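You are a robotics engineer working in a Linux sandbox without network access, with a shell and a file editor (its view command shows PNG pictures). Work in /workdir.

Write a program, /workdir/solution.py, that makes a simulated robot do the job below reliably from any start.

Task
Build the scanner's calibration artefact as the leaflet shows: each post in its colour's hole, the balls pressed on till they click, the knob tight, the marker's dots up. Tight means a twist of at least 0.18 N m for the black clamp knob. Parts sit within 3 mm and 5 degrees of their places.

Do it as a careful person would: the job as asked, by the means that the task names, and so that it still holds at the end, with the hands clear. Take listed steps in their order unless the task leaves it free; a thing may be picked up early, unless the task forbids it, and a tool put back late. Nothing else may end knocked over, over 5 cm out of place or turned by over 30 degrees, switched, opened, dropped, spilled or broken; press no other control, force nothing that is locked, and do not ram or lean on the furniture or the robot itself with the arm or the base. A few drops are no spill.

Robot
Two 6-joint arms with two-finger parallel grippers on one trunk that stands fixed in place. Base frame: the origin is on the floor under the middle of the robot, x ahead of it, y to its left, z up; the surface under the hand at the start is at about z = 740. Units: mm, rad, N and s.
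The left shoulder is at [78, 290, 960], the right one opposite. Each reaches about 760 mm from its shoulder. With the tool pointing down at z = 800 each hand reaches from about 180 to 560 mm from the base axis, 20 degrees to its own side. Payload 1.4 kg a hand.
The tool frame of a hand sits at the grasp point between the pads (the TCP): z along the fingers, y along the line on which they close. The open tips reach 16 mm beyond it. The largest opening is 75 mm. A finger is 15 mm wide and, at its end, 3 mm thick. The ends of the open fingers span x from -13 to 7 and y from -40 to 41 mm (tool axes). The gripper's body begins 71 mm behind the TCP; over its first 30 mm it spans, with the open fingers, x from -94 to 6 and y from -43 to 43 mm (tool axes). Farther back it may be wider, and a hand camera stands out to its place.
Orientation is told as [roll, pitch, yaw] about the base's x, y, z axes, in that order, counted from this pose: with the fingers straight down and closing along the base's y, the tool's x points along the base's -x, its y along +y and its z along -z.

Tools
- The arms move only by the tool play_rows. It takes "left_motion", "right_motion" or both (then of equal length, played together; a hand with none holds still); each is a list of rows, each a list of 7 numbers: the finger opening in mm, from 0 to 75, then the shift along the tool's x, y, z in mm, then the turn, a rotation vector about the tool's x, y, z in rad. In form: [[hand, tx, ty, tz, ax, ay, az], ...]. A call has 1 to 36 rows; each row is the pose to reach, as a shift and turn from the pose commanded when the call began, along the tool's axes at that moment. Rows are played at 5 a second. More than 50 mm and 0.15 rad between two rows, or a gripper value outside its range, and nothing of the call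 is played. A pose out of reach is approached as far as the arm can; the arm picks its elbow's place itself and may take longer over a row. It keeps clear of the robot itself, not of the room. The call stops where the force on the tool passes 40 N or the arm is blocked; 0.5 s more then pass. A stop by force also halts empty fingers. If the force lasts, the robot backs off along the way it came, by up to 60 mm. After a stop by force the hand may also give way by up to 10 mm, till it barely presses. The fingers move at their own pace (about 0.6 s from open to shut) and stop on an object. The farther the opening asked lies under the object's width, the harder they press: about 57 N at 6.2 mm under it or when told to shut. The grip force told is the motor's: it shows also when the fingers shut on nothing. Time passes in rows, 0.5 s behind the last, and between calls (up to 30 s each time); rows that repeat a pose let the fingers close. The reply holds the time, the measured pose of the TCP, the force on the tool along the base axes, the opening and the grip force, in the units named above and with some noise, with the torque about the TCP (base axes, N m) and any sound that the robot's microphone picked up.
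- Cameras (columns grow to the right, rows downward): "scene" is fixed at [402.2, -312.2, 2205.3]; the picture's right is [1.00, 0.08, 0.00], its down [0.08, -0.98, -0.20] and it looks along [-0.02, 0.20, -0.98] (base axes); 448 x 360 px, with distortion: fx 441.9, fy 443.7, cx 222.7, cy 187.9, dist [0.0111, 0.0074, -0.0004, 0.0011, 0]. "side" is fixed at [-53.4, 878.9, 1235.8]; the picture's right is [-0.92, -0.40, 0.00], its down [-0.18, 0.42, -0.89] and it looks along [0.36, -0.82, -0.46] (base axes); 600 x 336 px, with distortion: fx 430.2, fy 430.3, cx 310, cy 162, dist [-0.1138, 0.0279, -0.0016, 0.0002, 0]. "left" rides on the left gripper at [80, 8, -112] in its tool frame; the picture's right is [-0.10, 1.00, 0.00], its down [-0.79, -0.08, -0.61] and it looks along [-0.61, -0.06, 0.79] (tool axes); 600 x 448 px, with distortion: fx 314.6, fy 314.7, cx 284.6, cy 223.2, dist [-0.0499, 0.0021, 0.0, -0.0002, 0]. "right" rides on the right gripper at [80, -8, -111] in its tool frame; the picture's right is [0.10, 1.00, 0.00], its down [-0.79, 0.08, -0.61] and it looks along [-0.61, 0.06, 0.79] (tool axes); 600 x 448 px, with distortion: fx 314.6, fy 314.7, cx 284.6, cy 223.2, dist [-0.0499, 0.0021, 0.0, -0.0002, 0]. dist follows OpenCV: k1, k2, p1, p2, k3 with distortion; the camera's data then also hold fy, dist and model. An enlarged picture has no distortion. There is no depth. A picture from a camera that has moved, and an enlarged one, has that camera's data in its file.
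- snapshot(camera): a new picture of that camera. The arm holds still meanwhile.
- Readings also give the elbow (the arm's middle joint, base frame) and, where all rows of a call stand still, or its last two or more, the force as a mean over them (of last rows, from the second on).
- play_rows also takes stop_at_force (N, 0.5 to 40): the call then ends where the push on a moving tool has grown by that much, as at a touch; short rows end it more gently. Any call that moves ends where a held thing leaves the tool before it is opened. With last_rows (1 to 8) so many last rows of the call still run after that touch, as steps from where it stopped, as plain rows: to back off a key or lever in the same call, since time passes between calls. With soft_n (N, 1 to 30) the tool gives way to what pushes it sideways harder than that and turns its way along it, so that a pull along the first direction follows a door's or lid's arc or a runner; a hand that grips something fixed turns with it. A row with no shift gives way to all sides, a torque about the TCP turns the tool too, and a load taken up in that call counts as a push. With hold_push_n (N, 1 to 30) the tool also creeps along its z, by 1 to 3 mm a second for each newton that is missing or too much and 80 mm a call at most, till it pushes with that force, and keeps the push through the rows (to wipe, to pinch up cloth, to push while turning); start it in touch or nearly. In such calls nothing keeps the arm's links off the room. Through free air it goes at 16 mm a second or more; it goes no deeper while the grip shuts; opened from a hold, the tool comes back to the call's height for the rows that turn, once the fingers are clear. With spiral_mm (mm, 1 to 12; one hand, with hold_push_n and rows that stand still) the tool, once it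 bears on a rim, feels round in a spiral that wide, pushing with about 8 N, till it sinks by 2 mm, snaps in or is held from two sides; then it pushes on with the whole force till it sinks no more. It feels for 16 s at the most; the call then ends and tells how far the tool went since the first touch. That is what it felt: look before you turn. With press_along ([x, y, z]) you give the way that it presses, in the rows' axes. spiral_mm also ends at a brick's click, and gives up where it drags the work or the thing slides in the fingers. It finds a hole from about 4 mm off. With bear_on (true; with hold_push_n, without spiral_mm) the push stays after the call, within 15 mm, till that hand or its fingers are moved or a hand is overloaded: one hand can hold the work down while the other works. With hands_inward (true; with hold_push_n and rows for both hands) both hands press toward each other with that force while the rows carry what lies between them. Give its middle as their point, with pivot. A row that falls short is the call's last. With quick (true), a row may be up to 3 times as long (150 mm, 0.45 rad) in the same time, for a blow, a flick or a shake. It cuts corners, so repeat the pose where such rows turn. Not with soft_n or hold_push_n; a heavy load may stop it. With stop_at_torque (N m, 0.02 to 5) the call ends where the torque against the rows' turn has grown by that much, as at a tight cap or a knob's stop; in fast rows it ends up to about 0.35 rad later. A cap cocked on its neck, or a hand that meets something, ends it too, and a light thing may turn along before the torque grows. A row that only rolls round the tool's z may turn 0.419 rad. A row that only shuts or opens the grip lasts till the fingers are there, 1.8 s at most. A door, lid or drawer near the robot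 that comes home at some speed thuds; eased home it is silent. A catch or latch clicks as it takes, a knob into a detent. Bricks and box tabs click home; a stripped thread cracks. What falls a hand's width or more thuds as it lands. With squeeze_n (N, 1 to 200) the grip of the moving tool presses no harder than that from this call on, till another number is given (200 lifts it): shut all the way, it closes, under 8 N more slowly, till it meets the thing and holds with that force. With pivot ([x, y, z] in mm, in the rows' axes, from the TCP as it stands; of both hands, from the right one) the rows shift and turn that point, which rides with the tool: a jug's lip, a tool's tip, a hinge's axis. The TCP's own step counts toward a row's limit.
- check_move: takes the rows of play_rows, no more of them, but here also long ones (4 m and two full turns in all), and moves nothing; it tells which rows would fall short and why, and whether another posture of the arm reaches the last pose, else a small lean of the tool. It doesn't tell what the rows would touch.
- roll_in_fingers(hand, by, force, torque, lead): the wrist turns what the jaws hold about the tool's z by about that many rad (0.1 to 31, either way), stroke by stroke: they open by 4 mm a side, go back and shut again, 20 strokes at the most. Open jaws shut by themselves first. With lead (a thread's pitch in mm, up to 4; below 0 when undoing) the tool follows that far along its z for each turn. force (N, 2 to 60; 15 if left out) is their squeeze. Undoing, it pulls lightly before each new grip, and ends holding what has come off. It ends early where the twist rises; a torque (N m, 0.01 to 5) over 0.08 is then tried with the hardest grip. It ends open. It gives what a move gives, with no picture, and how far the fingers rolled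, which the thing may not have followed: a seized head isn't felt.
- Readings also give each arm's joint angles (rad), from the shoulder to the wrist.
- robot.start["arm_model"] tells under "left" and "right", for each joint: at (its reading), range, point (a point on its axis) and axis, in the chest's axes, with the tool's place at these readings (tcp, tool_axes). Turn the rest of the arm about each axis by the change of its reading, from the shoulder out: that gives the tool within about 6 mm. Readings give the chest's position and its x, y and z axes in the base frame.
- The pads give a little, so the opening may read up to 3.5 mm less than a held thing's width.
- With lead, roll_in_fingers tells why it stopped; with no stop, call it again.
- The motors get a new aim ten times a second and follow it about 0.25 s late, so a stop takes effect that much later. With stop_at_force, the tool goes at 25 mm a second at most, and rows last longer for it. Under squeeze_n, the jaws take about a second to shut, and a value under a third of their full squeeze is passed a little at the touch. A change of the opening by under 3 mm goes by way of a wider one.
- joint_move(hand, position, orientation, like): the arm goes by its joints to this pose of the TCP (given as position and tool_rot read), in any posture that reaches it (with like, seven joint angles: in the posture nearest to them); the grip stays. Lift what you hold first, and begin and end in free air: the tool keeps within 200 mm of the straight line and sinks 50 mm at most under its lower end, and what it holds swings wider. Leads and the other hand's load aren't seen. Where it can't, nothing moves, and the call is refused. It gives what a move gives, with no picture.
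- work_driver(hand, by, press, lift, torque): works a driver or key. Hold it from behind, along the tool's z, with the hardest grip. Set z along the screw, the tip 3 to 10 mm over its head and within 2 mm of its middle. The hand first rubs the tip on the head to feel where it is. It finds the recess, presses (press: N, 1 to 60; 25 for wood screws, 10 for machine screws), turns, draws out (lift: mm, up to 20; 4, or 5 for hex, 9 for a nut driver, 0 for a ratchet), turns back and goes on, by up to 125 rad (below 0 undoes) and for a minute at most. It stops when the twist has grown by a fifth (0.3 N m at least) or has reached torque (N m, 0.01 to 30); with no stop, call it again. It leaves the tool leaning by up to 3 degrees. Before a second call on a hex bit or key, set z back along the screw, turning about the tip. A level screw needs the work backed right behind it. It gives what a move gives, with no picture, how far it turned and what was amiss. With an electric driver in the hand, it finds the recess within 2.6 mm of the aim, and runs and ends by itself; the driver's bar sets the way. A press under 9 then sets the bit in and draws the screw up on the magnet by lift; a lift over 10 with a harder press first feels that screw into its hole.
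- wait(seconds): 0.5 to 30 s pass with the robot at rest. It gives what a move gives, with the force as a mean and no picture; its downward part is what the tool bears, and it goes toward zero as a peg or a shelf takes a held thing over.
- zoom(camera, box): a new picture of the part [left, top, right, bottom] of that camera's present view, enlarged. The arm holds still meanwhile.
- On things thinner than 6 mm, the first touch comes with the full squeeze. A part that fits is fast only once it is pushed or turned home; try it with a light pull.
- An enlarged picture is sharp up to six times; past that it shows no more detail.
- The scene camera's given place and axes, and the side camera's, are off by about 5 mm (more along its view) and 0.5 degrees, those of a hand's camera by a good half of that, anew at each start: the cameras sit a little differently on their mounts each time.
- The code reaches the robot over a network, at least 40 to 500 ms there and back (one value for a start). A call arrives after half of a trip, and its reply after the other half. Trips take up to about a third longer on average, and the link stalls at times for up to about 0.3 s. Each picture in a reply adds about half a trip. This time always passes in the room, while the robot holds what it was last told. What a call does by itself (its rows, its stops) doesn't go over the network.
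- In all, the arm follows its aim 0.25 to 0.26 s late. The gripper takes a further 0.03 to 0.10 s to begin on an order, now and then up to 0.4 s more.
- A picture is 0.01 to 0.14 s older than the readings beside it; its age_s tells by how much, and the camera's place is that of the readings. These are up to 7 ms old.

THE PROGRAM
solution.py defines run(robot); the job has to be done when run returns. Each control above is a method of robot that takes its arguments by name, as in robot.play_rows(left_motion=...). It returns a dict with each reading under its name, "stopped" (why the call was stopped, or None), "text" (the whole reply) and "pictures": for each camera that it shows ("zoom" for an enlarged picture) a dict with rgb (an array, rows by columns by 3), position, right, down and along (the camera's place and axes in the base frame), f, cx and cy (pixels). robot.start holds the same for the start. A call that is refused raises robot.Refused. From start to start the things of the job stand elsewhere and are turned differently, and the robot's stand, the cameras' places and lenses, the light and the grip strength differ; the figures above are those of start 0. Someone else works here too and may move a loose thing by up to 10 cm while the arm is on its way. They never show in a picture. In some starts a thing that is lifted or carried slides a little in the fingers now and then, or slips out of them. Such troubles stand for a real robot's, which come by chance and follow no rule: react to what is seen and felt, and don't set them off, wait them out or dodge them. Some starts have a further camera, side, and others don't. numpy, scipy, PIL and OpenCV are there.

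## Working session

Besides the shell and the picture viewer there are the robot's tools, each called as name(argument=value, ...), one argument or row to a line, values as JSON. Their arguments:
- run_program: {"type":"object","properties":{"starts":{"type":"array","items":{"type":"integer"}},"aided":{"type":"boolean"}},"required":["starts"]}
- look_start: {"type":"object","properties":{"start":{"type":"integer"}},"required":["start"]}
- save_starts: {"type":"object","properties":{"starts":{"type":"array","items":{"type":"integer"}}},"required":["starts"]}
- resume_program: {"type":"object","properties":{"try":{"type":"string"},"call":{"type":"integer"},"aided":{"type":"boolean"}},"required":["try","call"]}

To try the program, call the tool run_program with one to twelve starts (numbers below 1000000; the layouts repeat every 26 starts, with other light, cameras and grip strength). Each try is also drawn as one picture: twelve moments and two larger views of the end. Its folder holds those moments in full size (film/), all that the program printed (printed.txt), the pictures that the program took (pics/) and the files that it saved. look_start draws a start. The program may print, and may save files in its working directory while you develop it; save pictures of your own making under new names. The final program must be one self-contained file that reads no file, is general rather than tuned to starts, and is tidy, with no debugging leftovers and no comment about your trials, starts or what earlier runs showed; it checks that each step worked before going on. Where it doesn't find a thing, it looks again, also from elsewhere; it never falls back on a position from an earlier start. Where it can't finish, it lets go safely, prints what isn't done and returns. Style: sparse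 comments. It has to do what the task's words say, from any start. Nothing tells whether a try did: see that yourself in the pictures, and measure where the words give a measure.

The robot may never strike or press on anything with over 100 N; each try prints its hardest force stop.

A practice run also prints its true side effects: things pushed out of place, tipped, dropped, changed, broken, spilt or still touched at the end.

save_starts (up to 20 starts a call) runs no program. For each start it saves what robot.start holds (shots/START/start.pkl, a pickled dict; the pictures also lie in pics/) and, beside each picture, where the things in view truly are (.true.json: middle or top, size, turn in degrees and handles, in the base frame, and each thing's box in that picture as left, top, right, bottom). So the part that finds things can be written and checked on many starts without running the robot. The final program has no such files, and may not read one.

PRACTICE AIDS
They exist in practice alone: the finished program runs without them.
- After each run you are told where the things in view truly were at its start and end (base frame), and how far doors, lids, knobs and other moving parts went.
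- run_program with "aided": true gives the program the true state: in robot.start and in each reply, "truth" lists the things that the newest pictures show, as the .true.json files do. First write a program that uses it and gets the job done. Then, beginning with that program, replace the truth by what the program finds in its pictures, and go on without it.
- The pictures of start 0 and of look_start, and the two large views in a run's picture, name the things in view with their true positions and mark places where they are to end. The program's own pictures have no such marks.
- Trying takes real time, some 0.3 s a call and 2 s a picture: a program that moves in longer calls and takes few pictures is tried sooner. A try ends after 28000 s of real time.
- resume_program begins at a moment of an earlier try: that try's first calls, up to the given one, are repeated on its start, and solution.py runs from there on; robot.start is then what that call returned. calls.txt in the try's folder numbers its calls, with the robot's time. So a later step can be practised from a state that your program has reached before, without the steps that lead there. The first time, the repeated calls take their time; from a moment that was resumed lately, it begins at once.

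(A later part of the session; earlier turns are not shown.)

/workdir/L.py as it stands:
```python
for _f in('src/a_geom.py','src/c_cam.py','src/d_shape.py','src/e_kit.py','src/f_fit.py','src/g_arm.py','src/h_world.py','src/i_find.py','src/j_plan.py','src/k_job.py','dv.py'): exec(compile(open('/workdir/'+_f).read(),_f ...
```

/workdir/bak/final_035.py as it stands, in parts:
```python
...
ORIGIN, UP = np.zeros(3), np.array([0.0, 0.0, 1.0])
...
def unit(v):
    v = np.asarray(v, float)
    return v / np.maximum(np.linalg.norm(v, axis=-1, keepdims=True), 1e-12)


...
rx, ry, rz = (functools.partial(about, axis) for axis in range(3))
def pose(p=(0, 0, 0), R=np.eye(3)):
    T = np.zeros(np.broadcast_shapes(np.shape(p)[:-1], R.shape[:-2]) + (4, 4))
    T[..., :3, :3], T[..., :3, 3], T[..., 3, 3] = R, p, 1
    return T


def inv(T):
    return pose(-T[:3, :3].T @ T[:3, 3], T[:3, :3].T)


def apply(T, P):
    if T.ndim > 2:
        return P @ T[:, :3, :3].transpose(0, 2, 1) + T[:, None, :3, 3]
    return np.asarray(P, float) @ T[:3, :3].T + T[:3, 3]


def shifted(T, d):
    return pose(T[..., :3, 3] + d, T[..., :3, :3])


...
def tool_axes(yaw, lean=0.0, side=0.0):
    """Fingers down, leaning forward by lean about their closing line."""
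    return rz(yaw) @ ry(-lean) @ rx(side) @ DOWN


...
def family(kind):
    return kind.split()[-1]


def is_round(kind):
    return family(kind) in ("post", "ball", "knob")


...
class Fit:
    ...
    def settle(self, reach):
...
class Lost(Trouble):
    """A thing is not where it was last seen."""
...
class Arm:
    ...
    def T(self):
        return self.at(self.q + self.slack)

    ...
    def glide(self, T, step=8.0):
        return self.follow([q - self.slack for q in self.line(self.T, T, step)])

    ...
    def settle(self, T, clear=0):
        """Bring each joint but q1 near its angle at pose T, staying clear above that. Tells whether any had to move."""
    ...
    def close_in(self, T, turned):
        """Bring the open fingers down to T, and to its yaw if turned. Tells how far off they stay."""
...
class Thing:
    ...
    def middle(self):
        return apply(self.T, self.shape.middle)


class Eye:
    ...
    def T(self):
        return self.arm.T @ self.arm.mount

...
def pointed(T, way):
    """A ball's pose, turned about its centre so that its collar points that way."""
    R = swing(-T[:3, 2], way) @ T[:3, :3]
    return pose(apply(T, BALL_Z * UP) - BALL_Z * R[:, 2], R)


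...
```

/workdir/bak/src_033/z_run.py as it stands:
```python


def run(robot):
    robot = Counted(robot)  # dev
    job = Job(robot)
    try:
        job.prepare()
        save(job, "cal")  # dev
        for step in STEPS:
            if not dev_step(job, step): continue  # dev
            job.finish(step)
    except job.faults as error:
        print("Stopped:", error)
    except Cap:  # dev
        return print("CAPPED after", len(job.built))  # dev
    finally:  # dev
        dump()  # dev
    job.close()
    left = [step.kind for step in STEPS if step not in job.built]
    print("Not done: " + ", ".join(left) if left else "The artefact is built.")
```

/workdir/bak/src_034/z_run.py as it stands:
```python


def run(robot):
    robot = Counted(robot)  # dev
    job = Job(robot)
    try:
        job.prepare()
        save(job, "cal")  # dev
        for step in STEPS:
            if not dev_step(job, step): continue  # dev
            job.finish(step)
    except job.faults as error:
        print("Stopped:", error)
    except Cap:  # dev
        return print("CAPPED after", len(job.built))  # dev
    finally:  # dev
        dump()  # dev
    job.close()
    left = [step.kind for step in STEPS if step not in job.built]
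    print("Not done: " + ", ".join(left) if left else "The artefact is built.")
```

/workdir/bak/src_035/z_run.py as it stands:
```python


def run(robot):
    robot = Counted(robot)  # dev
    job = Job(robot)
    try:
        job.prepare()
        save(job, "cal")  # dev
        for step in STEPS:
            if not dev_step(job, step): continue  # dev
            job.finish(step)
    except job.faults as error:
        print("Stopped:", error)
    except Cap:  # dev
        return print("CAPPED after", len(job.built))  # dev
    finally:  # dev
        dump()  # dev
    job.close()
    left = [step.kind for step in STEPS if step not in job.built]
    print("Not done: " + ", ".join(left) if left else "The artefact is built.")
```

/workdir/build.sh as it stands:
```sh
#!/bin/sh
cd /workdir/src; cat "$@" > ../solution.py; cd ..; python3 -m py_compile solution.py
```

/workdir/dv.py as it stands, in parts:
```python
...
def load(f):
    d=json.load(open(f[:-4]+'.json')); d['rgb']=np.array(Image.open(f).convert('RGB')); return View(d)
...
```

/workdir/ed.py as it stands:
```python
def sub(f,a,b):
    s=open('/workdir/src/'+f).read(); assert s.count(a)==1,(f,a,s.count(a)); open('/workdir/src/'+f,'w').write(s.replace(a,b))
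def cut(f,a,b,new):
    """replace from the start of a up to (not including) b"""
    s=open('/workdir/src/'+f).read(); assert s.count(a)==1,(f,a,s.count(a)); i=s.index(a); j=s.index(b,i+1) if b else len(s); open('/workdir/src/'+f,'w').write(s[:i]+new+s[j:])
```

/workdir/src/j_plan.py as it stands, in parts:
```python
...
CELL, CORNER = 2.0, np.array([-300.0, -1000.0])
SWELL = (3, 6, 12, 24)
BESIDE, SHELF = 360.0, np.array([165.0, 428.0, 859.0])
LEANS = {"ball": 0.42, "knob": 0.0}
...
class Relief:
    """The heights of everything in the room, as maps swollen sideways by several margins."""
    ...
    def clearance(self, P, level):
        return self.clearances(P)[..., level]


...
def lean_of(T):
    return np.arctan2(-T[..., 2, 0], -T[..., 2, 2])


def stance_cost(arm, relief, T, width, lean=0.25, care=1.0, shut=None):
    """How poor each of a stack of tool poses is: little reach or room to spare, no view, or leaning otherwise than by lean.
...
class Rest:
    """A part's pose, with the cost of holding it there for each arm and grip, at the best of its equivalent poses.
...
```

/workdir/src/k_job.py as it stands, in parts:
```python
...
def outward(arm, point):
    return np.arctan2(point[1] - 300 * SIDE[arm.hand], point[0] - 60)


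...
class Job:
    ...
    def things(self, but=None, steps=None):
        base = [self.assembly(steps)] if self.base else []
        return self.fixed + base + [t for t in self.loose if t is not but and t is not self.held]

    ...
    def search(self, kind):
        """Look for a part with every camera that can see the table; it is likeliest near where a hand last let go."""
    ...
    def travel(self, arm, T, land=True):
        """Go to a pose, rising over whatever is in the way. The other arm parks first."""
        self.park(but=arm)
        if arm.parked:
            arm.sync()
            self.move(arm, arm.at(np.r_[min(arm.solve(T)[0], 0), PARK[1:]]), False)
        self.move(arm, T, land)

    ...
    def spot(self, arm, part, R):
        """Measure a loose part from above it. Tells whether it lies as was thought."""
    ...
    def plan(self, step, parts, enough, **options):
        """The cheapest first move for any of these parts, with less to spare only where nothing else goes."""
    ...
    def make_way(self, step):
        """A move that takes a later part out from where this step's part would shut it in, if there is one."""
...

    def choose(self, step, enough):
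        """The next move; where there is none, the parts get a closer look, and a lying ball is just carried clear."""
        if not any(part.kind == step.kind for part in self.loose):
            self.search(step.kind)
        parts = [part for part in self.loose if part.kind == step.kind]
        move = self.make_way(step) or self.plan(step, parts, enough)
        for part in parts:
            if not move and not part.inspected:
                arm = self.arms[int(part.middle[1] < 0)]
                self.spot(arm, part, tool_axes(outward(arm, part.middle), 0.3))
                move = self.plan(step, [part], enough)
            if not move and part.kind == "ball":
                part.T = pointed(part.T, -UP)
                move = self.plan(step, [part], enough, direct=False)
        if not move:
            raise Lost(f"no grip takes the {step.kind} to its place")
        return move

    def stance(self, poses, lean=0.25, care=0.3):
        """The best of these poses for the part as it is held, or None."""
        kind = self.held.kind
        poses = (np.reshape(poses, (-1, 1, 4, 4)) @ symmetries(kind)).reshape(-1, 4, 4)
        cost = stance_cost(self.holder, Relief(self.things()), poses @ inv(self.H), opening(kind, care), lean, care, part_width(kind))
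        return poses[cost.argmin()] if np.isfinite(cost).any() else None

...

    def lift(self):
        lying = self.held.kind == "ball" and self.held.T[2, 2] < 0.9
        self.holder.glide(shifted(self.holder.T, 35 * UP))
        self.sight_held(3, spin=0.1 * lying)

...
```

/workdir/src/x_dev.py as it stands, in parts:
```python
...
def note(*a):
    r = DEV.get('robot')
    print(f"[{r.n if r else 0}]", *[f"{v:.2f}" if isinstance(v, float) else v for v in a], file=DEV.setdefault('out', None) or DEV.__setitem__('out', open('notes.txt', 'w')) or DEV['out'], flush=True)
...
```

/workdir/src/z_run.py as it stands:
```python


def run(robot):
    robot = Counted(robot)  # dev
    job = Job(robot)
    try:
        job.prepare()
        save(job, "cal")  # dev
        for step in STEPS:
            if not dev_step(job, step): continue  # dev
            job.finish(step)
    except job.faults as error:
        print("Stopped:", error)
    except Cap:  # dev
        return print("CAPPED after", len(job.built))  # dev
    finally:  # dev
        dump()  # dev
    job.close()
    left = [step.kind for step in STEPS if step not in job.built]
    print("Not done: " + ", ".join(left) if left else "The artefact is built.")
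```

run_program(
  starts=[20,21,22,23,24,25,576347,352660,787999,139124,784607,358006],
  aided=false,
)

```text
start 20: the program ran to its end; ended at 2336 s after 987 calls; force stops 0; side effects: none; picture: runs/036_start20/film.png
truly, at the start (base frame, mm): artefact base middle [547.0, 12.0, 775.0], turned 171.0 degrees; long post middle [582.0, 255.0, 796.0], turned -90.0 degrees; medium post middle [582.0, 330.0, 785.0], turned -90.0 degrees; short post middle [323.0, 193.0, 766.0], turned 80.0 degrees; medium post middle [582.0, 180.0, 785.0], turned -90.0 degrees; short post middle [442.0, 415.0, 766.0], turned -66.0 degrees; large step block middle [655.0, 185.0, 752.0], turned -153.0 degrees; medium step block middle [415.0, 307.0, 754.0], turned 140.0 degrees; small step block middle [431.0, -477.0, 753.0], turned 124.0 degrees; dot marker block middle [439.0, -145.0, 751.0], turned 103.0 degrees; reference ball middle [484.0, -347.0, 766.0], turned -103.0 degrees; reference ball middle [352.0, -93.0, 758.0], turned -12.0 degrees; reference ball middle [676.0, -429.0, 758.0], turned -77.0 degrees; reference ball middle [340.0, -153.0, 755.0], turned 17.0 degrees; reference ball middle [521.0, -456.0, 766.0], turned -37.0 degrees; black clamp knob middle [349.0, 406.0, 752.0], turned -78.0 degrees
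truly, at the end (base frame, mm): artefact base middle [547.0, 12.0, 775.0], turned 171.0 degrees; long post middle [629.0, -54.0, 797.0], turned -129.0 degrees; medium post middle [646.0, 49.0, 786.0], turned -111.0 degrees; short post middle [567.0, 62.0, 775.0], turned 86.0 degrees; medium post middle [560.0, -43.0, 786.0], turned -115.0 degrees; short post middle [603.0, 4.0, 775.0], turned -105.0 degrees; large step block middle [479.0, -18.0, 768.0], turned 169.0 degrees; medium step block middle [479.0, -17.0, 780.0], turned 171.0 degrees; small step block middle [479.0, -18.0, 792.0], turned 173.0 degrees; dot marker block middle [491.0, 61.0, 773.0], turned 171.0 degrees; reference ball middle [560.0, -43.0, 832.0], turned -81.0 degrees; reference ball middle [603.0, 4.0, 810.0], turned -6.0 degrees; reference ball middle [646.0, 49.0, 832.0], turned -21.0 degrees; reference ball middle [629.0, -53.0, 854.0], turned 103.0 degrees; reference ball middle [567.0, 62.0, 810.0], turned 15.0 degrees; black clamp knob middle [491.0, -20.0, 810.0], turned 146.0 degrees
The artefact is built.

start 21: the program ran to its end; ended at 1582 s after 788 calls; force stops 0; side effects: none; picture: runs/036_start21/film.png
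truly, at the start (base frame, mm): artefact base middle [428.0, -84.0, 775.0], turned 173.0 degrees; long post middle [585.0, 251.0, 796.0], turned -92.0 degrees; medium post middle [588.0, 326.0, 785.0], turned -92.0 degrees; short post middle [494.0, 147.0, 774.0], turned 77.0 degrees; medium post middle [581.0, 176.0, 785.0], turned -92.0 degrees; short post middle [540.0, 268.0, 774.0], turned 75.0 degrees; large step block middle [379.0, 327.0, 754.0], turned 33.0 degrees; medium step block middle [601.0, 116.0, 752.0], turned -92.0 degrees; small step block middle [528.0, -460.0, 754.0], turned 116.0 degrees; dot marker block middle [347.0, -280.0, 757.0], turned 146.0 degrees; reference ball middle [446.0, -265.0, 766.0], turned -53.0 degrees; reference ball middle [445.0, -395.0, 766.0], turned 28.0 degrees; reference ball middle [334.0, -346.0, 758.0], turned 167.0 degrees; reference ball middle [616.0, -485.0, 758.0], turned -48.0 degrees; reference ball middle [636.0, -297.0, 766.0], turned -150.0 degrees; black clamp knob middle [626.0, 37.0, 752.0], turned -72.0 degrees
truly, at the end (base frame, mm): artefact base middle [428.0, -84.0, 775.0], turned 173.0 degrees; long post middle [513.0, -147.0, 797.0], turned -128.0 degrees; medium post middle [525.0, -43.0, 786.0], turned -131.0 degrees; short post middle [446.0, -34.0, 775.0], turned 55.0 degrees; medium post middle [444.0, -138.0, 786.0], turned -125.0 degrees; short post middle [484.0, -91.0, 775.0], turned 37.0 degrees; large step block middle [361.0, -117.0, 768.0], turned -7.0 degrees; medium step block middle [362.0, -116.0, 780.0], turned 173.0 degrees; small step block middle [362.0, -116.0, 792.0], turned 173.0 degrees; dot marker block middle [371.0, -37.0, 773.0], turned -97.0 degrees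; reference ball middle [446.0, -34.0, 810.0], turned -14.0 degrees; reference ball middle [485.0, -90.0, 810.0], turned 67.0 degrees; reference ball middle [443.0, -138.0, 832.0], turned -170.0 degrees; reference ball middle [526.0, -43.0, 832.0], turned -10.0 degrees; reference ball middle [513.0, -147.0, 854.0], turned -127.0 degrees; black clamp knob middle [374.0, -118.0, 810.0], turned -143.0 degrees
The artefact is built.

start 22: the program ran to its end; ended at 1737 s after 588 calls; force stops 0; side effects: none; picture: runs/036_start22/film.png
truly, at the start (base frame, mm): artefact base middle [435.0, 52.0, 775.0], turned -88.0 degrees; long post middle [483.0, 343.0, 796.0], turned -89.0 degrees; medium post middle [482.0, 418.0, 785.0], turned -89.0 degrees; short post middle [534.0, 418.0, 774.0], turned -134.0 degrees; medium post middle [484.0, 268.0, 785.0], turned -89.0 degrees; short post middle [590.0, 238.0, 766.0], turned 132.0 degrees; large step block middle [272.0, 141.0, 746.0], turned 8.0 degrees; medium step block middle [248.0, -19.0, 746.0], turned 51.0 degrees; small step block middle [670.0, -285.0, 746.0], turned -93.0 degrees; dot marker block middle [428.0, -114.0, 756.0], turned 68.0 degrees; reference ball middle [369.0, -394.0, 758.0], turned 153.0 degrees; reference ball middle [570.0, -427.0, 758.0], turned 39.0 degrees; reference ball middle [270.0, -97.0, 758.0], turned 179.0 degrees; reference ball middle [577.0, -17.0, 758.0], turned -93.0 degrees; reference ball middle [272.0, -196.0, 766.0], turned 155.0 degrees; black clamp knob middle [308.0, 327.0, 760.0], turned -12.0 degrees
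truly, at the end (base frame, mm): artefact base middle [435.0, 52.0, 775.0], turned -88.0 degrees; long post middle [483.0, 343.0, 796.0], turned -89.0 degrees; medium post middle [482.0, 418.0, 785.0], turned -89.0 degrees; short post middle [534.0, 418.0, 774.0], turned -134.0 degrees; medium post middle [484.0, 268.0, 785.0], turned -89.0 degrees; short post middle [590.0, 238.0, 766.0], turned 132.0 degrees; large step block middle [477.0, -9.0, 768.0], turned -88.0 degrees; medium step block middle [478.0, -8.0, 780.0], turned 92.0 degrees; small step block middle [670.0, -285.0, 746.0], turned -93.0 degrees; dot marker block middle [428.0, -114.0, 756.0], turned 68.0 degrees; reference ball middle [369.0, -394.0, 758.0], turned 153.0 degrees; reference ball middle [570.0, -427.0, 758.0], turned 39.0 degrees; reference ball middle [270.0, -97.0, 758.0], turned 179.0 degrees; reference ball middle [577.0, -17.0, 758.0], turned -93.0 degrees; reference ball middle [272.0, -196.0, 766.0], turned 155.0 degrees; black clamp knob middle [308.0, 327.0, 760.0], turned -12.0 degrees
Stopped: gave up on the green block: no grip takes the green block to its place
Not done: green block, knob, marker, red post, red post, yellow post, yellow post, blue post, ball, ball, ball, ball, ball

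start 23: the program ran to its end; ended at 2502 s after 978 calls; force stops 0; side effects: none; picture: runs/036_start23/film.png
truly, at the start (base frame, mm): artefact base middle [444.0, 38.0, 775.0], turned -86.0 degrees; long post middle [482.0, 305.0, 796.0], turned -90.0 degrees; medium post middle [482.0, 380.0, 785.0], turned -90.0 degrees; short post middle [208.0, 224.0, 748.0], turned -88.0 degrees; medium post middle [482.0, 230.0, 785.0], turned -90.0 degrees; short post middle [409.0, 421.0, 774.0], turned -86.0 degrees; large step block middle [262.0, 420.0, 754.0], turned 8.0 degrees; medium step block middle [265.0, 50.0, 746.0], turned -93.0 degrees; small step block middle [585.0, -62.0, 746.0], turned 74.0 degrees; dot marker block middle [245.0, -232.0, 757.0], turned -49.0 degrees; reference ball middle [411.0, -246.0, 766.0], turned 59.0 degrees; reference ball middle [290.0, -385.0, 766.0], turned 158.0 degrees; reference ball middle [427.0, -141.0, 758.0], turned -53.0 degrees; reference ball middle [297.0, -72.0, 758.0], turned -8.0 degrees; reference ball middle [390.0, -299.0, 766.0], turned -177.0 degrees; black clamp knob middle [260.0, 145.0, 752.0], turned 64.0 degrees
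truly, at the end (base frame, mm): artefact base middle [444.0, 38.0, 775.0], turned -86.0 degrees; long post middle [488.0, 134.0, 797.0], turned -116.0 degrees; medium post middle [385.0, 126.0, 786.0], turned -130.0 degrees; short post middle [391.0, 46.0, 775.0], turned 50.0 degrees; medium post middle [493.0, 64.0, 786.0], turned -101.0 degrees; short post middle [439.0, 95.0, 775.0], turned -127.0 degrees; large step block middle [488.0, -21.0, 768.0], turned -85.0 degrees; medium step block middle [488.0, -21.0, 780.0], turned -85.0 degrees; small step block middle [488.0, -21.0, 792.0], turned 95.0 degrees; dot marker block middle [409.0, -27.0, 773.0], turned 94.0 degrees; reference ball middle [493.0, 65.0, 832.0], turned 94.0 degrees; reference ball middle [384.0, 125.0, 832.0], turned -92.0 degrees; reference ball middle [439.0, 94.0, 810.0], turned -34.0 degrees; reference ball middle [488.0, 134.0, 854.0], turned -10.0 degrees; reference ball middle [390.0, 46.0, 810.0], turned -112.0 degrees; black clamp knob middle [487.0, -9.0, 810.0], turned -43.0 degrees
The artefact is built.

start 24: the program ran to its end; ended at 1940 s after 842 calls; force stops 0; side effects: none; picture: runs/036_start24/film.png
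truly, at the start (base frame, mm): artefact base middle [458.0, 17.0, 775.0], turned -122.0 degrees; long post middle [532.0, 305.0, 796.0], turned -90.0 degrees; medium post middle [532.0, 380.0, 785.0], turned -90.0 degrees; short post middle [607.0, 456.0, 766.0], turned -51.0 degrees; medium post middle [532.0, 230.0, 785.0], turned -90.0 degrees; short post middle [498.0, 458.0, 766.0], turned 82.0 degrees; large step block middle [329.0, 391.0, 754.0], turned 173.0 degrees; medium step block middle [301.0, 283.0, 753.0], turned -145.0 degrees; small step block middle [388.0, -366.0, 754.0], turned -97.0 degrees; dot marker block middle [366.0, -482.0, 757.0], turned 36.0 degrees; reference ball middle [459.0, -250.0, 766.0], turned 48.0 degrees; reference ball middle [589.0, -166.0, 758.0], turned 97.0 degrees; reference ball middle [700.0, -252.0, 758.0], turned -65.0 degrees; reference ball middle [299.0, -399.0, 766.0], turned 102.0 degrees; reference ball middle [710.0, -372.0, 758.0], turned -79.0 degrees; black clamp knob middle [430.0, 335.0, 760.0], turned -67.0 degrees
truly, at the end (base frame, mm): artefact base middle [458.0, 17.0, 775.0], turned -122.0 degrees; long post middle [551.0, 68.0, 797.0], turned -108.0 degrees; medium post middle [514.0, 8.0, 786.0], turned -138.0 degrees; short post middle [420.0, 55.0, 775.0], turned -100.0 degrees; medium post middle [463.0, 122.0, 786.0], turned -107.0 degrees; short post middle [488.0, 65.0, 775.0], turned 20.0 degrees; large step block middle [460.0, -57.0, 768.0], turned -121.0 degrees; medium step block middle [460.0, -57.0, 780.0], turned 58.0 degrees; small step block middle [459.0, -56.0, 792.0], turned 58.0 degrees; dot marker block middle [391.0, -15.0, 773.0], turned 148.0 degrees; reference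 ball middle [513.0, 9.0, 832.0], turned 106.0 degrees; reference ball middle [488.0, 65.0, 810.0], turned 125.0 degrees; reference ball middle [463.0, 122.0, 832.0], turned 8.0 degrees; reference ball middle [420.0, 55.0, 810.0], turned 175.0 degrees; reference ball middle [551.0, 67.0, 854.0], turned -53.0 degrees; black clamp knob middle [466.0, -47.0, 810.0], turned -152.0 degrees
The artefact is built.

start 25: the program ran to its end; ended at 1587 s after 787 calls; force stops 0; side effects: none; picture: runs/036_start25/film.png
truly, at the start (base frame, mm): artefact base middle [371.0, -55.0, 775.0], turned 88.0 degrees; long post middle [482.0, 255.0, 796.0], turned -90.0 degrees; medium post middle [482.0, 330.0, 785.0], turned -90.0 degrees; short post middle [565.0, 110.0, 766.0], turned 141.0 degrees; medium post middle [482.0, 180.0, 785.0], turned -90.0 degrees; short post middle [233.0, 277.0, 766.0], turned 167.0 degrees; large step block middle [390.0, 452.0, 746.0], turned 145.0 degrees; medium step block middle [244.0, 135.0, 752.0], turned 19.0 degrees; small step block middle [240.0, -16.0, 746.0], turned -84.0 degrees; dot marker block middle [639.0, -334.0, 751.0], turned -39.0 degrees; reference ball middle [299.0, -381.0, 766.0], turned -73.0 degrees; reference ball middle [581.0, -262.0, 758.0], turned -21.0 degrees; reference ball middle [335.0, -440.0, 766.0], turned 37.0 degrees; reference ball middle [477.0, -390.0, 766.0], turned -162.0 degrees; reference ball middle [255.0, -114.0, 758.0], turned 177.0 degrees; black clamp knob middle [505.0, 26.0, 752.0], turned -160.0 degrees
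truly, at the end (base frame, mm): artefact base middle [371.0, -55.0, 775.0], turned 88.0 degrees; long post middle [316.0, -145.0, 797.0], turned -153.0 degrees; medium post middle [420.0, -149.0, 786.0], turned -136.0 degrees; short post middle [369.0, -112.0, 775.0], turned 110.0 degrees; medium post middle [318.0, -75.0, 786.0], turned -122.0 degrees; short post middle [422.0, -69.0, 775.0], turned -149.0 degrees; large step block middle [334.0, 9.0, 768.0], turned 88.0 degrees; medium step block middle [333.0, 9.0, 780.0], turned -92.0 degrees; small step block middle [333.0, 9.0, 792.0], turned -92.0 degrees; dot marker block middle [413.0, 6.0, 773.0], turned 88.0 degrees; reference ball middle [420.0, -149.0, 832.0], turned 1.0 degrees; reference ball middle [423.0, -69.0, 810.0], turned 8.0 degrees; reference ball middle [369.0, -112.0, 810.0], turned 112.0 degrees; reference ball middle [318.0, -76.0, 832.0], turned -132.0 degrees; reference ball middle [315.0, -145.0, 854.0], turned 117.0 degrees; black clamp knob middle [333.0, -4.0, 810.0], turned 39.0 degrees
The artefact is built.

start 576347: the program ran to its end; ended at 1982 s after 895 calls; force stops 0; side effects: none; picture: runs/036_start576347/film.png
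truly, at the start (base frame, mm): artefact base middle [426.0, 20.0, 775.0], turned -81.0 degrees; long post middle [482.0, 305.0, 796.0], turned -90.0 degrees; medium post middle [482.0, 380.0, 785.0], turned -90.0 degrees; short post middle [585.0, 174.0, 766.0], turned 163.0 degrees; medium post middle [482.0, 230.0, 785.0], turned -90.0 degrees; short post middle [631.0, 365.0, 766.0], turned 25.0 degrees; large step block middle [260.0, 198.0, 754.0], turned 152.0 degrees; medium step block middle [250.0, -130.0, 746.0], turned -81.0 degrees; small step block middle [501.0, -183.0, 754.0], turned -136.0 degrees; dot marker block middle [336.0, -486.0, 751.0], turned 22.0 degrees; reference ball middle [242.0, 89.0, 758.0], turned -33.0 degrees; reference ball middle [565.0, -76.0, 758.0], turned -104.0 degrees; reference ball middle [221.0, -266.0, 758.0], turned -145.0 degrees; reference ball middle [328.0, -152.0, 758.0], turned 97.0 degrees; reference ball middle [468.0, -299.0, 766.0], turned -26.0 degrees; black clamp knob middle [343.0, 472.0, 752.0], turned 62.0 degrees
truly, at the end (base frame, mm): artefact base middle [426.0, 20.0, 775.0], turned -80.0 degrees; long post middle [462.0, 120.0, 797.0], turned -111.0 degrees; medium post middle [473.0, 51.0, 786.0], turned -140.0 degrees; short post middle [416.0, 77.0, 775.0], turned 145.0 degrees; medium post middle [359.0, 103.0, 786.0], turned -111.0 degrees; short post middle [373.0, 24.0, 775.0], turned -10.0 degrees; large step block middle [475.0, -34.0, 768.0], turned 100.0 degrees; medium step block middle [476.0, -34.0, 780.0], turned -80.0 degrees; small step block middle [475.0, -34.0, 792.0], turned -80.0 degrees; dot marker block middle [397.0, -47.0, 773.0], turned 99.0 degrees; reference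 ball middle [360.0, 103.0, 832.0], turned 6.0 degrees; reference ball middle [416.0, 76.0, 810.0], turned -79.0 degrees; reference ball middle [462.0, 119.0, 854.0], turned -90.0 degrees; reference ball middle [373.0, 24.0, 810.0], turned 121.0 degrees; reference ball middle [474.0, 51.0, 832.0], turned 13.0 degrees; black clamp knob middle [474.0, -22.0, 810.0], turned -34.0 degrees
The artefact is built.

start 352660: the program ran to its end; ended at 1677 s after 542 calls; force stops 0; side effects: none; picture: runs/036_start352660/film.png
truly, at the start (base frame, mm): artefact base middle [435.0, 52.0, 775.0], turned -88.0 degrees; long post middle [483.0, 343.0, 796.0], turned -89.0 degrees; medium post middle [482.0, 418.0, 785.0], turned -89.0 degrees; short post middle [534.0, 418.0, 774.0], turned -134.0 degrees; medium post middle [484.0, 268.0, 785.0], turned -89.0 degrees; short post middle [590.0, 238.0, 766.0], turned 132.0 degrees; large step block middle [272.0, 141.0, 746.0], turned 8.0 degrees; medium step block middle [248.0, -19.0, 746.0], turned 51.0 degrees; small step block middle [670.0, -285.0, 746.0], turned -93.0 degrees; dot marker block middle [428.0, -114.0, 756.0], turned 68.0 degrees; reference ball middle [369.0, -394.0, 758.0], turned 153.0 degrees; reference ball middle [570.0, -427.0, 758.0], turned 39.0 degrees; reference ball middle [270.0, -97.0, 758.0], turned 179.0 degrees; reference ball middle [577.0, -17.0, 758.0], turned -93.0 degrees; reference ball middle [272.0, -196.0, 766.0], turned 155.0 degrees; black clamp knob middle [308.0, 327.0, 760.0], turned -12.0 degrees
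truly, at the end (base frame, mm): artefact base middle [435.0, 52.0, 775.0], turned -88.0 degrees; long post middle [483.0, 343.0, 796.0], turned -89.0 degrees; medium post middle [482.0, 418.0, 785.0], turned -89.0 degrees; short post middle [534.0, 418.0, 774.0], turned -134.0 degrees; medium post middle [484.0, 268.0, 785.0], turned -89.0 degrees; short post middle [590.0, 238.0, 766.0], turned 132.0 degrees; large step block middle [477.0, -9.0, 768.0], turned 93.0 degrees; medium step block middle [477.0, -8.0, 780.0], turned 92.0 degrees; small step block middle [670.0, -285.0, 746.0], turned -93.0 degrees; dot marker block middle [428.0, -114.0, 756.0], turned 68.0 degrees; reference ball middle [369.0, -394.0, 758.0], turned 153.0 degrees; reference ball middle [570.0, -427.0, 758.0], turned 39.0 degrees; reference ball middle [270.0, -97.0, 758.0], turned 179.0 degrees; reference ball middle [577.0, -17.0, 758.0], turned -93.0 degrees; reference ball middle [272.0, -196.0, 766.0], turned 155.0 degrees; black clamp knob middle [308.0, 327.0, 760.0], turned -12.0 degrees
Stopped: gave up on the green block: no grip takes the green block to its place
Not done: green block, knob, marker, red post, red post, yellow post, yellow post, blue post, ball, ball, ball, ball, ball

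start 787999: the program ran to its end; ended at 1818 s after 872 calls; force stops 0; side effects: none; picture: runs/036_start787999/film.png
truly, at the start (base frame, mm): artefact base middle [418.0, 71.0, 775.0], turned 171.0 degrees; long post middle [432.0, 305.0, 796.0], turned -90.0 degrees; medium post middle [432.0, 380.0, 785.0], turned -90.0 degrees; short post middle [565.0, 365.0, 766.0], turned -71.0 degrees; medium post middle [432.0, 230.0, 785.0], turned -90.0 degrees; short post middle [328.0, 418.0, 774.0], turned -84.0 degrees; large step block middle [224.0, 74.0, 746.0], turned 0.0 degrees; medium step block middle [278.0, 491.0, 746.0], turned -14.0 degrees; small step block middle [316.0, -207.0, 754.0], turned 162.0 degrees; dot marker block middle [437.0, -496.0, 751.0], turned -6.0 degrees; reference ball middle [285.0, -115.0, 758.0], turned 83.0 degrees; reference ball middle [191.0, -142.0, 758.0], turned -93.0 degrees; reference ball middle [374.0, -456.0, 758.0], turned -79.0 degrees; reference ball middle [288.0, -434.0, 758.0], turned -116.0 degrees; reference ball middle [526.0, -246.0, 758.0], turned 50.0 degrees; black clamp knob middle [221.0, -11.0, 752.0], turned 7.0 degrees
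truly, at the end (base frame, mm): artefact base middle [418.0, 71.0, 775.0], turned 171.0 degrees; long post middle [501.0, 6.0, 797.0], turned -129.0 degrees; medium post middle [432.0, 16.0, 786.0], turned -143.0 degrees; short post middle [438.0, 120.0, 775.0], turned -109.0 degrees; medium post middle [517.0, 108.0, 786.0], turned -98.0 degrees; short post middle [474.0, 62.0, 775.0], turned -137.0 degrees; large step block middle [350.0, 40.0, 768.0], turned 171.0 degrees; medium step block middle [351.0, 41.0, 780.0], turned -9.0 degrees; small step block middle [351.0, 40.0, 792.0], turned 171.0 degrees; dot marker block middle [362.0, 119.0, 773.0], turned 81.0 degrees; reference ball middle [474.0, 63.0, 810.0], turned 119.0 degrees; reference ball middle [501.0, 5.0, 854.0], turned -12.0 degrees; reference ball middle [432.0, 16.0, 832.0], turned -13.0 degrees; reference ball middle [517.0, 108.0, 832.0], turned -16.0 degrees; reference ball middle [438.0, 120.0, 810.0], turned 102.0 degrees; black clamp knob middle [362.0, 39.0, 810.0], turned -77.0 degrees
The artefact is built.

start 139124: the program ran to its end; ended at 1818 s after 823 calls; force stops 0; side effects: none; picture: runs/036_start139124/film.png
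truly, at the start (base frame, mm): artefact base middle [458.0, 17.0, 775.0], turned -122.0 degrees; long post middle [532.0, 305.0, 796.0], turned -90.0 degrees; medium post middle [532.0, 380.0, 785.0], turned -90.0 degrees; short post middle [607.0, 456.0, 766.0], turned -51.0 degrees; medium post middle [532.0, 230.0, 785.0], turned -90.0 degrees; short post middle [498.0, 459.0, 766.0], turned 82.0 degrees; large step block middle [329.0, 391.0, 754.0], turned 173.0 degrees; medium step block middle [301.0, 283.0, 753.0], turned -145.0 degrees; small step block middle [389.0, -366.0, 754.0], turned -97.0 degrees; dot marker block middle [366.0, -482.0, 757.0], turned 36.0 degrees; reference ball middle [459.0, -250.0, 766.0], turned 48.0 degrees; reference ball middle [589.0, -166.0, 758.0], turned 97.0 degrees; reference ball middle [700.0, -251.0, 758.0], turned -65.0 degrees; reference ball middle [299.0, -398.0, 766.0], turned 102.0 degrees; reference ball middle [710.0, -371.0, 758.0], turned -79.0 degrees; black clamp knob middle [430.0, 335.0, 760.0], turned -67.0 degrees
truly, at the end (base frame, mm): artefact base middle [458.0, 17.0, 775.0], turned -122.0 degrees; long post middle [550.0, 68.0, 797.0], turned -109.0 degrees; medium post middle [514.0, 8.0, 786.0], turned -137.0 degrees; short post middle [420.0, 55.0, 775.0], turned -99.0 degrees; medium post middle [463.0, 122.0, 786.0], turned -107.0 degrees; short post middle [488.0, 65.0, 775.0], turned 21.0 degrees; large step block middle [459.0, -57.0, 768.0], turned -122.0 degrees; medium step block middle [459.0, -56.0, 780.0], turned 59.0 degrees; small step block middle [459.0, -56.0, 792.0], turned 59.0 degrees; dot marker block middle [391.0, -14.0, 773.0], turned 148.0 degrees; reference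 ball middle [514.0, 9.0, 832.0], turned 120.0 degrees; reference ball middle [488.0, 66.0, 810.0], turned 125.0 degrees; reference ball middle [463.0, 122.0, 832.0], turned -23.0 degrees; reference ball middle [420.0, 55.0, 810.0], turned 175.0 degrees; reference ball middle [551.0, 67.0, 854.0], turned -52.0 degrees; black clamp knob middle [466.0, -46.0, 810.0], turned -141.0 degrees
The artefact is built.

start 784607: the program ran to its end; ended at 1753 s after 804 calls; force stops 0; side effects: none; picture: runs/036_start784607/film.png
truly, at the start (base frame, mm): artefact base middle [426.0, 20.0, 775.0], turned -81.0 degrees; long post middle [482.0, 305.0, 796.0], turned -90.0 degrees; medium post middle [482.0, 380.0, 785.0], turned -90.0 degrees; short post middle [585.0, 174.0, 766.0], turned 163.0 degrees; medium post middle [482.0, 230.0, 785.0], turned -90.0 degrees; short post middle [631.0, 365.0, 766.0], turned 25.0 degrees; large step block middle [260.0, 198.0, 754.0], turned 152.0 degrees; medium step block middle [250.0, -130.0, 746.0], turned -81.0 degrees; small step block middle [501.0, -183.0, 754.0], turned -136.0 degrees; dot marker block middle [336.0, -486.0, 751.0], turned 22.0 degrees; reference ball middle [242.0, 89.0, 758.0], turned -33.0 degrees; reference ball middle [565.0, -76.0, 758.0], turned -104.0 degrees; reference ball middle [221.0, -266.0, 758.0], turned -145.0 degrees; reference ball middle [328.0, -152.0, 758.0], turned 97.0 degrees; reference ball middle [468.0, -299.0, 766.0], turned -26.0 degrees; black clamp knob middle [343.0, 472.0, 752.0], turned 62.0 degrees
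truly, at the end (base frame, mm): artefact base middle [426.0, 20.0, 775.0], turned -81.0 degrees; long post middle [462.0, 120.0, 797.0], turned -112.0 degrees; medium post middle [473.0, 50.0, 786.0], turned -140.0 degrees; short post middle [416.0, 77.0, 775.0], turned 144.0 degrees; medium post middle [359.0, 103.0, 786.0], turned -112.0 degrees; short post middle [372.0, 23.0, 775.0], turned -10.0 degrees; large step block middle [475.0, -35.0, 768.0], turned 99.0 degrees; medium step block middle [475.0, -34.0, 780.0], turned -81.0 degrees; small step block middle [476.0, -34.0, 792.0], turned -79.0 degrees; dot marker block middle [396.0, -48.0, 773.0], turned 99.0 degrees; reference ball middle [360.0, 103.0, 832.0], turned 22.0 degrees; reference ball middle [473.0, 50.0, 832.0], turned -92.0 degrees; reference ball middle [461.0, 120.0, 854.0], turned 152.0 degrees; reference ball middle [416.0, 77.0, 810.0], turned 122.0 degrees; reference ball middle [373.0, 24.0, 810.0], turned 29.0 degrees; black clamp knob middle [474.0, -22.0, 810.0], turned -44.0 degrees
The artefact is built.

start 358006: the program ran to its end; ended at 1599 s after 796 calls; force stops 0; side effects: none; picture: runs/036_start358006/film.png
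truly, at the start (base frame, mm): artefact base middle [456.0, -66.0, 775.0], turned 65.0 degrees; long post middle [582.0, 255.0, 796.0], turned -90.0 degrees; medium post middle [582.0, 330.0, 785.0], turned -90.0 degrees; short post middle [361.0, 252.0, 774.0], turned 52.0 degrees; medium post middle [582.0, 180.0, 785.0], turned -90.0 degrees; short post middle [679.0, 181.0, 766.0], turned 131.0 degrees; large step block middle [361.0, 344.0, 754.0], turned 116.0 degrees; medium step block middle [356.0, 171.0, 754.0], turned 16.0 degrees; small step block middle [386.0, -328.0, 754.0], turned -161.0 degrees; dot marker block middle [359.0, -404.0, 759.0], turned 39.0 degrees; reference ball middle [517.0, -503.0, 758.0], turned 173.0 degrees; reference ball middle [566.0, -315.0, 766.0], turned 86.0 degrees; reference ball middle [629.0, -409.0, 766.0], turned -52.0 degrees; reference ball middle [516.0, -438.0, 766.0], turned -70.0 degrees; reference ball middle [683.0, -209.0, 758.0], turned 120.0 degrees; black clamp knob middle [642.0, 46.0, 752.0], turned -150.0 degrees
truly, at the end (base frame, mm): artefact base middle [456.0, -66.0, 775.0], turned 66.0 degrees; long post middle [370.0, -128.0, 797.0], turned -145.0 degrees; medium post middle [399.0, -65.0, 786.0], turned -129.0 degrees; short post middle [432.0, -118.0, 775.0], turned 11.0 degrees; medium post middle [465.0, -171.0, 786.0], turned -116.0 degrees; short post middle [498.0, -98.0, 775.0], turned 104.0 degrees; large step block middle [445.0, 7.0, 768.0], turned 66.0 degrees; medium step block middle [445.0, 7.0, 780.0], turned -114.0 degrees; small step block middle [445.0, 7.0, 792.0], turned -115.0 degrees; dot marker block middle [518.0, -26.0, 773.0], turned 156.0 degrees; reference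 ball middle [465.0, -172.0, 832.0], turned -108.0 degrees; reference ball middle [498.0, -98.0, 810.0], turned 107.0 degrees; reference ball middle [400.0, -65.0, 832.0], turned -2.0 degrees; reference ball middle [432.0, -118.0, 810.0], turned -34.0 degrees; reference ball middle [370.0, -128.0, 854.0], turned 141.0 degrees; black clamp knob middle [440.0, -4.0, 810.0], turned 156.0 degrees
The artefact is built.
```

```bash
cd /workdir; cat > p4.py <<'EOF'
exec(open('ed.py').read())
cut('k_job.py','    def choose(self, step, enough):','    def stance(self','''    def choose(self, step, enough):
        """The next move. Where there is none, the parts get a closer look; a ball is just carried clear, a flat part turned."""
        if not any(part.kind == step.kind for part in self.loose):
            self.search(step.kind)
        parts = [part for part in self.loose if part.kind == step.kind]
        move = self.make_way(step) or self.plan(step, parts, enough)
        for part in parts:
            arm = self.arms[int(part.middle[1] < 0)]
            if not move and not part.inspected:
                self.spot(arm, part, tool_axes(outward(arm, part.middle), 0.3))
                move = self.plan(step, [part], enough)
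            if not move and part.kind == "ball":
                part.T = pointed(part.T, -UP)
                move = self.plan(step, [part], enough, direct=False)
            if not move and (family(part.kind) == "block" or family(part.kind) == "post" and part.T[2, 2] < 0.5):
                self.shove(arm, part)
        if not move:
            raise Lost(f"no grip takes the {step.kind} to its place")
        return move

''')
sub('k_job.py','''    def lift(self):
''','''    def shove(self, arm, part):
        """Turn a lying part that no grip reaches, by drawing one of its ends round with the shut fingers."""
        stroke = plan_shove(arm, Relief(self.things()), Relief(self.things(part)), part)
        if stroke:
            start, stop = stroke
            arm.grip, hover = SHUT, shifted(start, 35 * UP)
            self.travel(arm, hover)
            arm.settle(hover)
            arm.glide(shifted(start, 6 * UP))
            if arm.close_in(start, False) < 8:
                note("shove from", (arm.T - start)[:3, 3], np.degrees(lean_of(start)), (stop - start)[:3, 3])  # dev
                arm.glide(stop, 4)
                note("shove to", (arm.T - stop)[:3, 3])  # dev
            arm.glide(shifted(arm.T, 45 * UP))
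            raise Lost(f"the {part.kind} had to be turned")

    def lift(self):
''')
sub('j_plan.py','SWELL = (3, 6, 12, 24)\n','SWELL, SHUT = (3, 6, 12, 24), 6\n')
s=open('src/j_plan.py').read()
open('src/j_plan.py','w').write(s+'''

def plan_shove(arm, relief, cleared, part):
    """The tool's first and last pose in a stroke that turns a part by one end; cleared is the relief without the part."""
    def grip_cost(T, care):
        return Rest([arm], cleared, part.kind, T, care).cost.min()

    if np.isfinite(grip_cost(part.T, -0.6)):
        return None
    P, along = apply(part.T, part.shape.skin) - part.middle, unit(part.T[:3, 2 * is_round(part.kind)] * [1, 1, 0])
    half, options = (P @ along).max() * along, []
    for end, side in itertools.product((-1, 1), (-1, 1)):
        out, pivot = side * np.cross(UP, along), pose(part.middle - 0.5 * end * half)
        turning = pivot @ pose(R=rz(-0.9 * end * side)) @ inv(pivot)
        crowded = cleared.clearance(apply(turning, P + part.middle), 0).min() < -3
        after = min(grip_cost(turning @ part.T, 0.5), 25) + 25 * crowded
        for lean, skew in itertools.product(np.radians(np.arange(0, 55, 6)), (0, -0.3, 0.3, -0.6, 0.6)):
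            touch = part.middle + 0.65 * end * half + ((P @ out).max() + 9 * np.tan(lean)) * out + (P[:, 2].min() + 3) * UP
            R = tool_axes(np.arctan2(out[1], out[0]) + skew, lean)
            start, stop = pose([touch + (9 + 6 * abs(skew)) * out, apply(turning, touch)], R) @ pose([-6, 0, -16])
            cost = stance_cost(arm, relief, start, SHUT, care=0.3) + stance_cost(arm, cleared, stop, SHUT, care=0.3)
            options.append((cost + after + 3 * abs(skew), start, stop))
    cost, start, stop = min(options, key=lambda o: o[0])
    return (start, stop) if np.isfinite(cost) else None
''')
EOF
python3 p4.py; cat > t61.py <<'EOF'
exec(open('L.py').read())
import time
class R: start=pickle.load(open('shots/0/start.pkl','rb'))
arm=Arm(R,'right')
for sh,off in ((0,0),(-25,-.1),(15,.05)):
  arm.offset=np.array([0,0,0,off,0,0]); arm.shift=np.array([sh,0,0.])
  print('shift',sh)
  for kind in ('green block','grey block'):
    for r in (540,570,600,620,640,660):
        s=''
        for yaw in (0,30,45,60,75,90):
            part=Thing(kind,pose([60+r,-300,740],rz(np.radians(yaw)))); cl=Relief([]); 
            c=[Rest([arm],cl,kind,part.T,care).cost.min() for care in (1,0,-.6)]
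            st=plan_shove(arm,Relief([part]),cl,part)
            s+=f" {yaw:2}:"+('A' if c[0]<99 else 'B' if c[1]<99 else 'C' if c[2]<99 else '-')+(f"s{np.degrees(lean_of(st[0])):2.0f}" if st else '   ')
        print(kind[:5],r,s,flush=True)
EOF
timeout 400 python3 t61.py
```

```text
shift 0
green 540   0:A    30:-s48 45:-s42 60:-s30 75:-s30 90:-s30
green 570   0:A    30:-s48 45:-s42 60:-s36 75:-s36 90:-s36
green 600   0:A    30:-    45:-s48 60:-s42 75:-s42 90:-s42
green 620   0:A    30:-    45:-s48 60:-s48 75:-s48 90:-s48
green 640   0:A    30:-    45:-    60:-s48 75:-s48 90:-s48
green 660   0:A    30:-    45:-    60:-    75:-    90:-   
grey  540   0:B    30:-s48 45:-s42 60:-s30 75:-s30 90:-s30
grey  570   0:B    30:-    45:-s48 60:-s42 75:-s36 90:-s36
grey  600   0:B    30:-    45:-s48 60:-s48 75:-s48 90:-s42
grey  620   0:B    30:-    45:-    60:-s48 75:-s48 90:-s48
grey  640   0:B    30:-    45:-    60:-    75:-    90:-   
grey  660   0:B    30:-    45:-    60:-    75:-    90:-   
shift -25
green 540   0:A    30:-    45:-s48 60:-s36 75:-s36 90:-s36
green 570   0:A    30:-    45:-s48 60:-s48 75:-s48 90:-s42
green 600   0:A    30:-    45:-    60:-    75:-s48 90:-s48
green 620   0:A    30:-    45:-    60:-    75:-    90:-   
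green 640   0:A    30:-    45:-    60:-    75:-    90:-   
green 660   0:B    30:-    45:-    60:-    75:-    90:-   
grey  540   0:B    30:-    45:-s48 60:-s42 75:-s42 90:-s36
grey  570   0:B    30:-    45:-s48 60:-s48 75:-s48 90:-s48
grey  600   0:B    30:-    45:-    60:-    75:-    90:-   
grey  620   0:B    30:-    45:-    60:-    75:-    90:-   
grey  640   0:B    30:-    45:-    60:-    75:-    90:-   
grey  660   0:B    30:-    45:-    60:-    75:-    90:-   
shift 15
green 540   0:A    30:-s48 45:-s42 60:-s24 75:-s24 90:-s24
green 570   0:A    30:-s48 45:-s42 60:-s36 75:-s36 90:-s30
green 600   0:A    30:-    45:-s48 60:-s42 75:-s42 90:-s36
green 620   0:A    30:-    45:-s48 60:-s48 75:-s48 90:-s42
green 640   0:A    30:-    45:-    60:-s48 75:-s48 90:-s48
green 660   0:A    30:-    45:-    60:-    75:-    90:-   
grey  540   0:B    30:-s48 45:-s42 60:-s30 75:-s30 90:-s30
grey  570   0:B    30:-    45:-s48 60:-s36 75:-s36 90:-s36
grey  600   0:B    30:-    45:-s48 60:-s42 75:-s42 90:-s42
grey  620   0:B    30:-    45:-s48 60:-s48 75:-s48 90:-s48
grey  640   0:B    30:-    45:-    60:-    75:-s48 90:-s48
grey  660   0:B    30:-    45:-    60:-    75:-    90:-   
```

```bash
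cd /workdir; sed -i 's/^arm=Arm(R,.right.)/arm=Arm(R,"right"); BESIDE=900/' t61.py; timeout 400 python3 t61.py; ./build.sh $(cat lib.txt) z_run.py; grep -n "^CAP" solution.py
```

```text
shift 0
green 540   0:A    30:A    45:A    60:A    75:A    90:-s30
green 570   0:A    30:A    45:A    60:A    75:-s30 90:-s36
green 600   0:A    30:A    45:A    60:A    75:-s42 90:-s42
green 620   0:A    30:A    45:A    60:-s42 75:-s48 90:-s48
green 640   0:A    30:A    45:A    60:-s48 75:-s48 90:-s48
green 660   0:A    30:A    45:-s48 60:-    75:-    90:-   
grey  540   0:A    30:A    45:A    60:A    75:A    90:-s30
grey  570   0:A    30:A    45:A    60:A    75:-s36 90:-s36
grey  600   0:A    30:A    45:A    60:A    75:-s42 90:-s42
grey  620   0:A    30:A    45:A    60:-s42 75:-s48 90:-s48
grey  640   0:A    30:A    45:A    60:-s48 75:-s48 90:-   
grey  660   0:A    30:A    45:-s48 60:-    75:-    90:-   
shift -25
green 540   0:A    30:A    45:A    60:A    75:-s36 90:-s36
green 570   0:A    30:A    45:A    60:-s42 75:-s42 90:-s42
green 600   0:A    30:A    45:A    60:-s48 75:-s48 90:-s48
green 620   0:A    30:A    45:-s48 60:-    75:-    90:-   
green 640   0:A    30:-    45:-    60:-    75:-    90:-   
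green 660   0:B    30:-    45:-    60:-    75:-    90:-   
grey  540   0:A    30:A    45:A    60:A    75:-s36 90:-s36
grey  570   0:A    30:A    45:A    60:-s42 75:-s42 90:-s48
grey  600   0:A    30:A    45:A    60:-s48 75:-s48 90:-   
grey  620   0:A    30:A    45:-s48 60:-    75:-    90:-   
grey  640   0:A    30:-    45:-    60:-    75:-    90:-   
grey  660   0:B    30:-    45:-    60:-    75:-    90:-   
shift 15
green 540   0:A    30:A    45:A    60:A    75:A    90:-s24
green 570   0:A    30:A    45:A    60:A    75:-s30 90:-s30
green 600   0:A    30:A    45:A    60:A    75:-s36 90:-s36
green 620   0:A    30:A    45:A    60:-s42 75:-s42 90:-s42
green 640   0:A    30:A    45:A    60:-s48 75:-s48 90:-s48
green 660   0:A    30:A    45:-s48 60:-s48 75:-s48 90:-   
grey  540   0:A    30:A    45:A    60:A    75:A    90:-s30
grey  570   0:A    30:A    45:A    60:A    75:-s30 90:-s36
grey  600   0:A    30:A    45:A    60:A    75:-s42 90:-s42
grey  620   0:A    30:A    45:A    60:-s42 75:-s42 90:-s48
grey  640   0:A    30:A    45:A    60:-s48 75:-s48 90:-s48
grey  660   0:A    30:A    45:-s48 60:-s48 75:-    90:-   
2323:CAP = dict(calls=1500, minutes=48, step=260)
```

```bash
cd /workdir; grep -n "part_width\|opening(\|grips(\|Move(\|\.grips\|let_go" src/j_plan.py src/k_job.py | cut -c1-190
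```

```text
src/j_plan.py:66:def part_width(kind):
src/j_plan.py:70:def opening(kind, care=1.0):
src/j_plan.py:71:    return min(75, round(part_width(kind) + 10 + 8 * max(care, 0)))
src/j_plan.py:80:def grips(kind):
src/j_plan.py:88:    hand = hand_points(opening(kind))[0]
src/j_plan.py:141:        self.T, self.grips = T, grips(kind)[0]
src/j_plan.py:144:        tools = (T @ self.turns) @ self.grips[:, None]
src/j_plan.py:146:        cost = np.array([stance_cost(arm, relief, tools, opening(kind, care), lean, care, part_width(kind)) for arm in arms])
src/j_plan.py:152:        hold = self.turns[self.choice[a, g]] @ self.grips[g]
src/j_plan.py:193:    kind, holds, later = part.kind, grips(part.kind)[1], later or relief
src/j_plan.py:196:        return Move(np.inf)
src/j_plan.py:211:        return Move(np.inf)
src/j_plan.py:214:    widths = range(opening(kind, care), min(76, opening(kind) + 14), 3)
src/j_plan.py:217:    return Move(total[n, a, g], part, arms[a], inv(part.T) @ tool, width, target)
src/k_job.py:284:        if self.held and abs(self.holder.width - part_width(self.held.kind)) > 5:
src/k_job.py:393:        cost = stance_cost(self.holder, Relief(self.things()), poses @ inv(self.H), opening(kind, care), lean, care, part_width(kind))
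src/k_job.py:423:        if abs(arm.width - part_width(part.kind)) > 4.5:
src/k_job.py:452:    def let_go(self, arm, kind):
src/k_job.py:454:        arm.squeeze(opening(kind, 0.6))
src/k_job.py:482:        self.let_go(arm, part.kind)
src/k_job.py:632:        if abs(arm.width - part_width("knob")) > 4:
src/k_job.py:660:                    self.let_go(arm, "knob")
src/k_job.py:697:        self.let_go(arm, part.kind)
```

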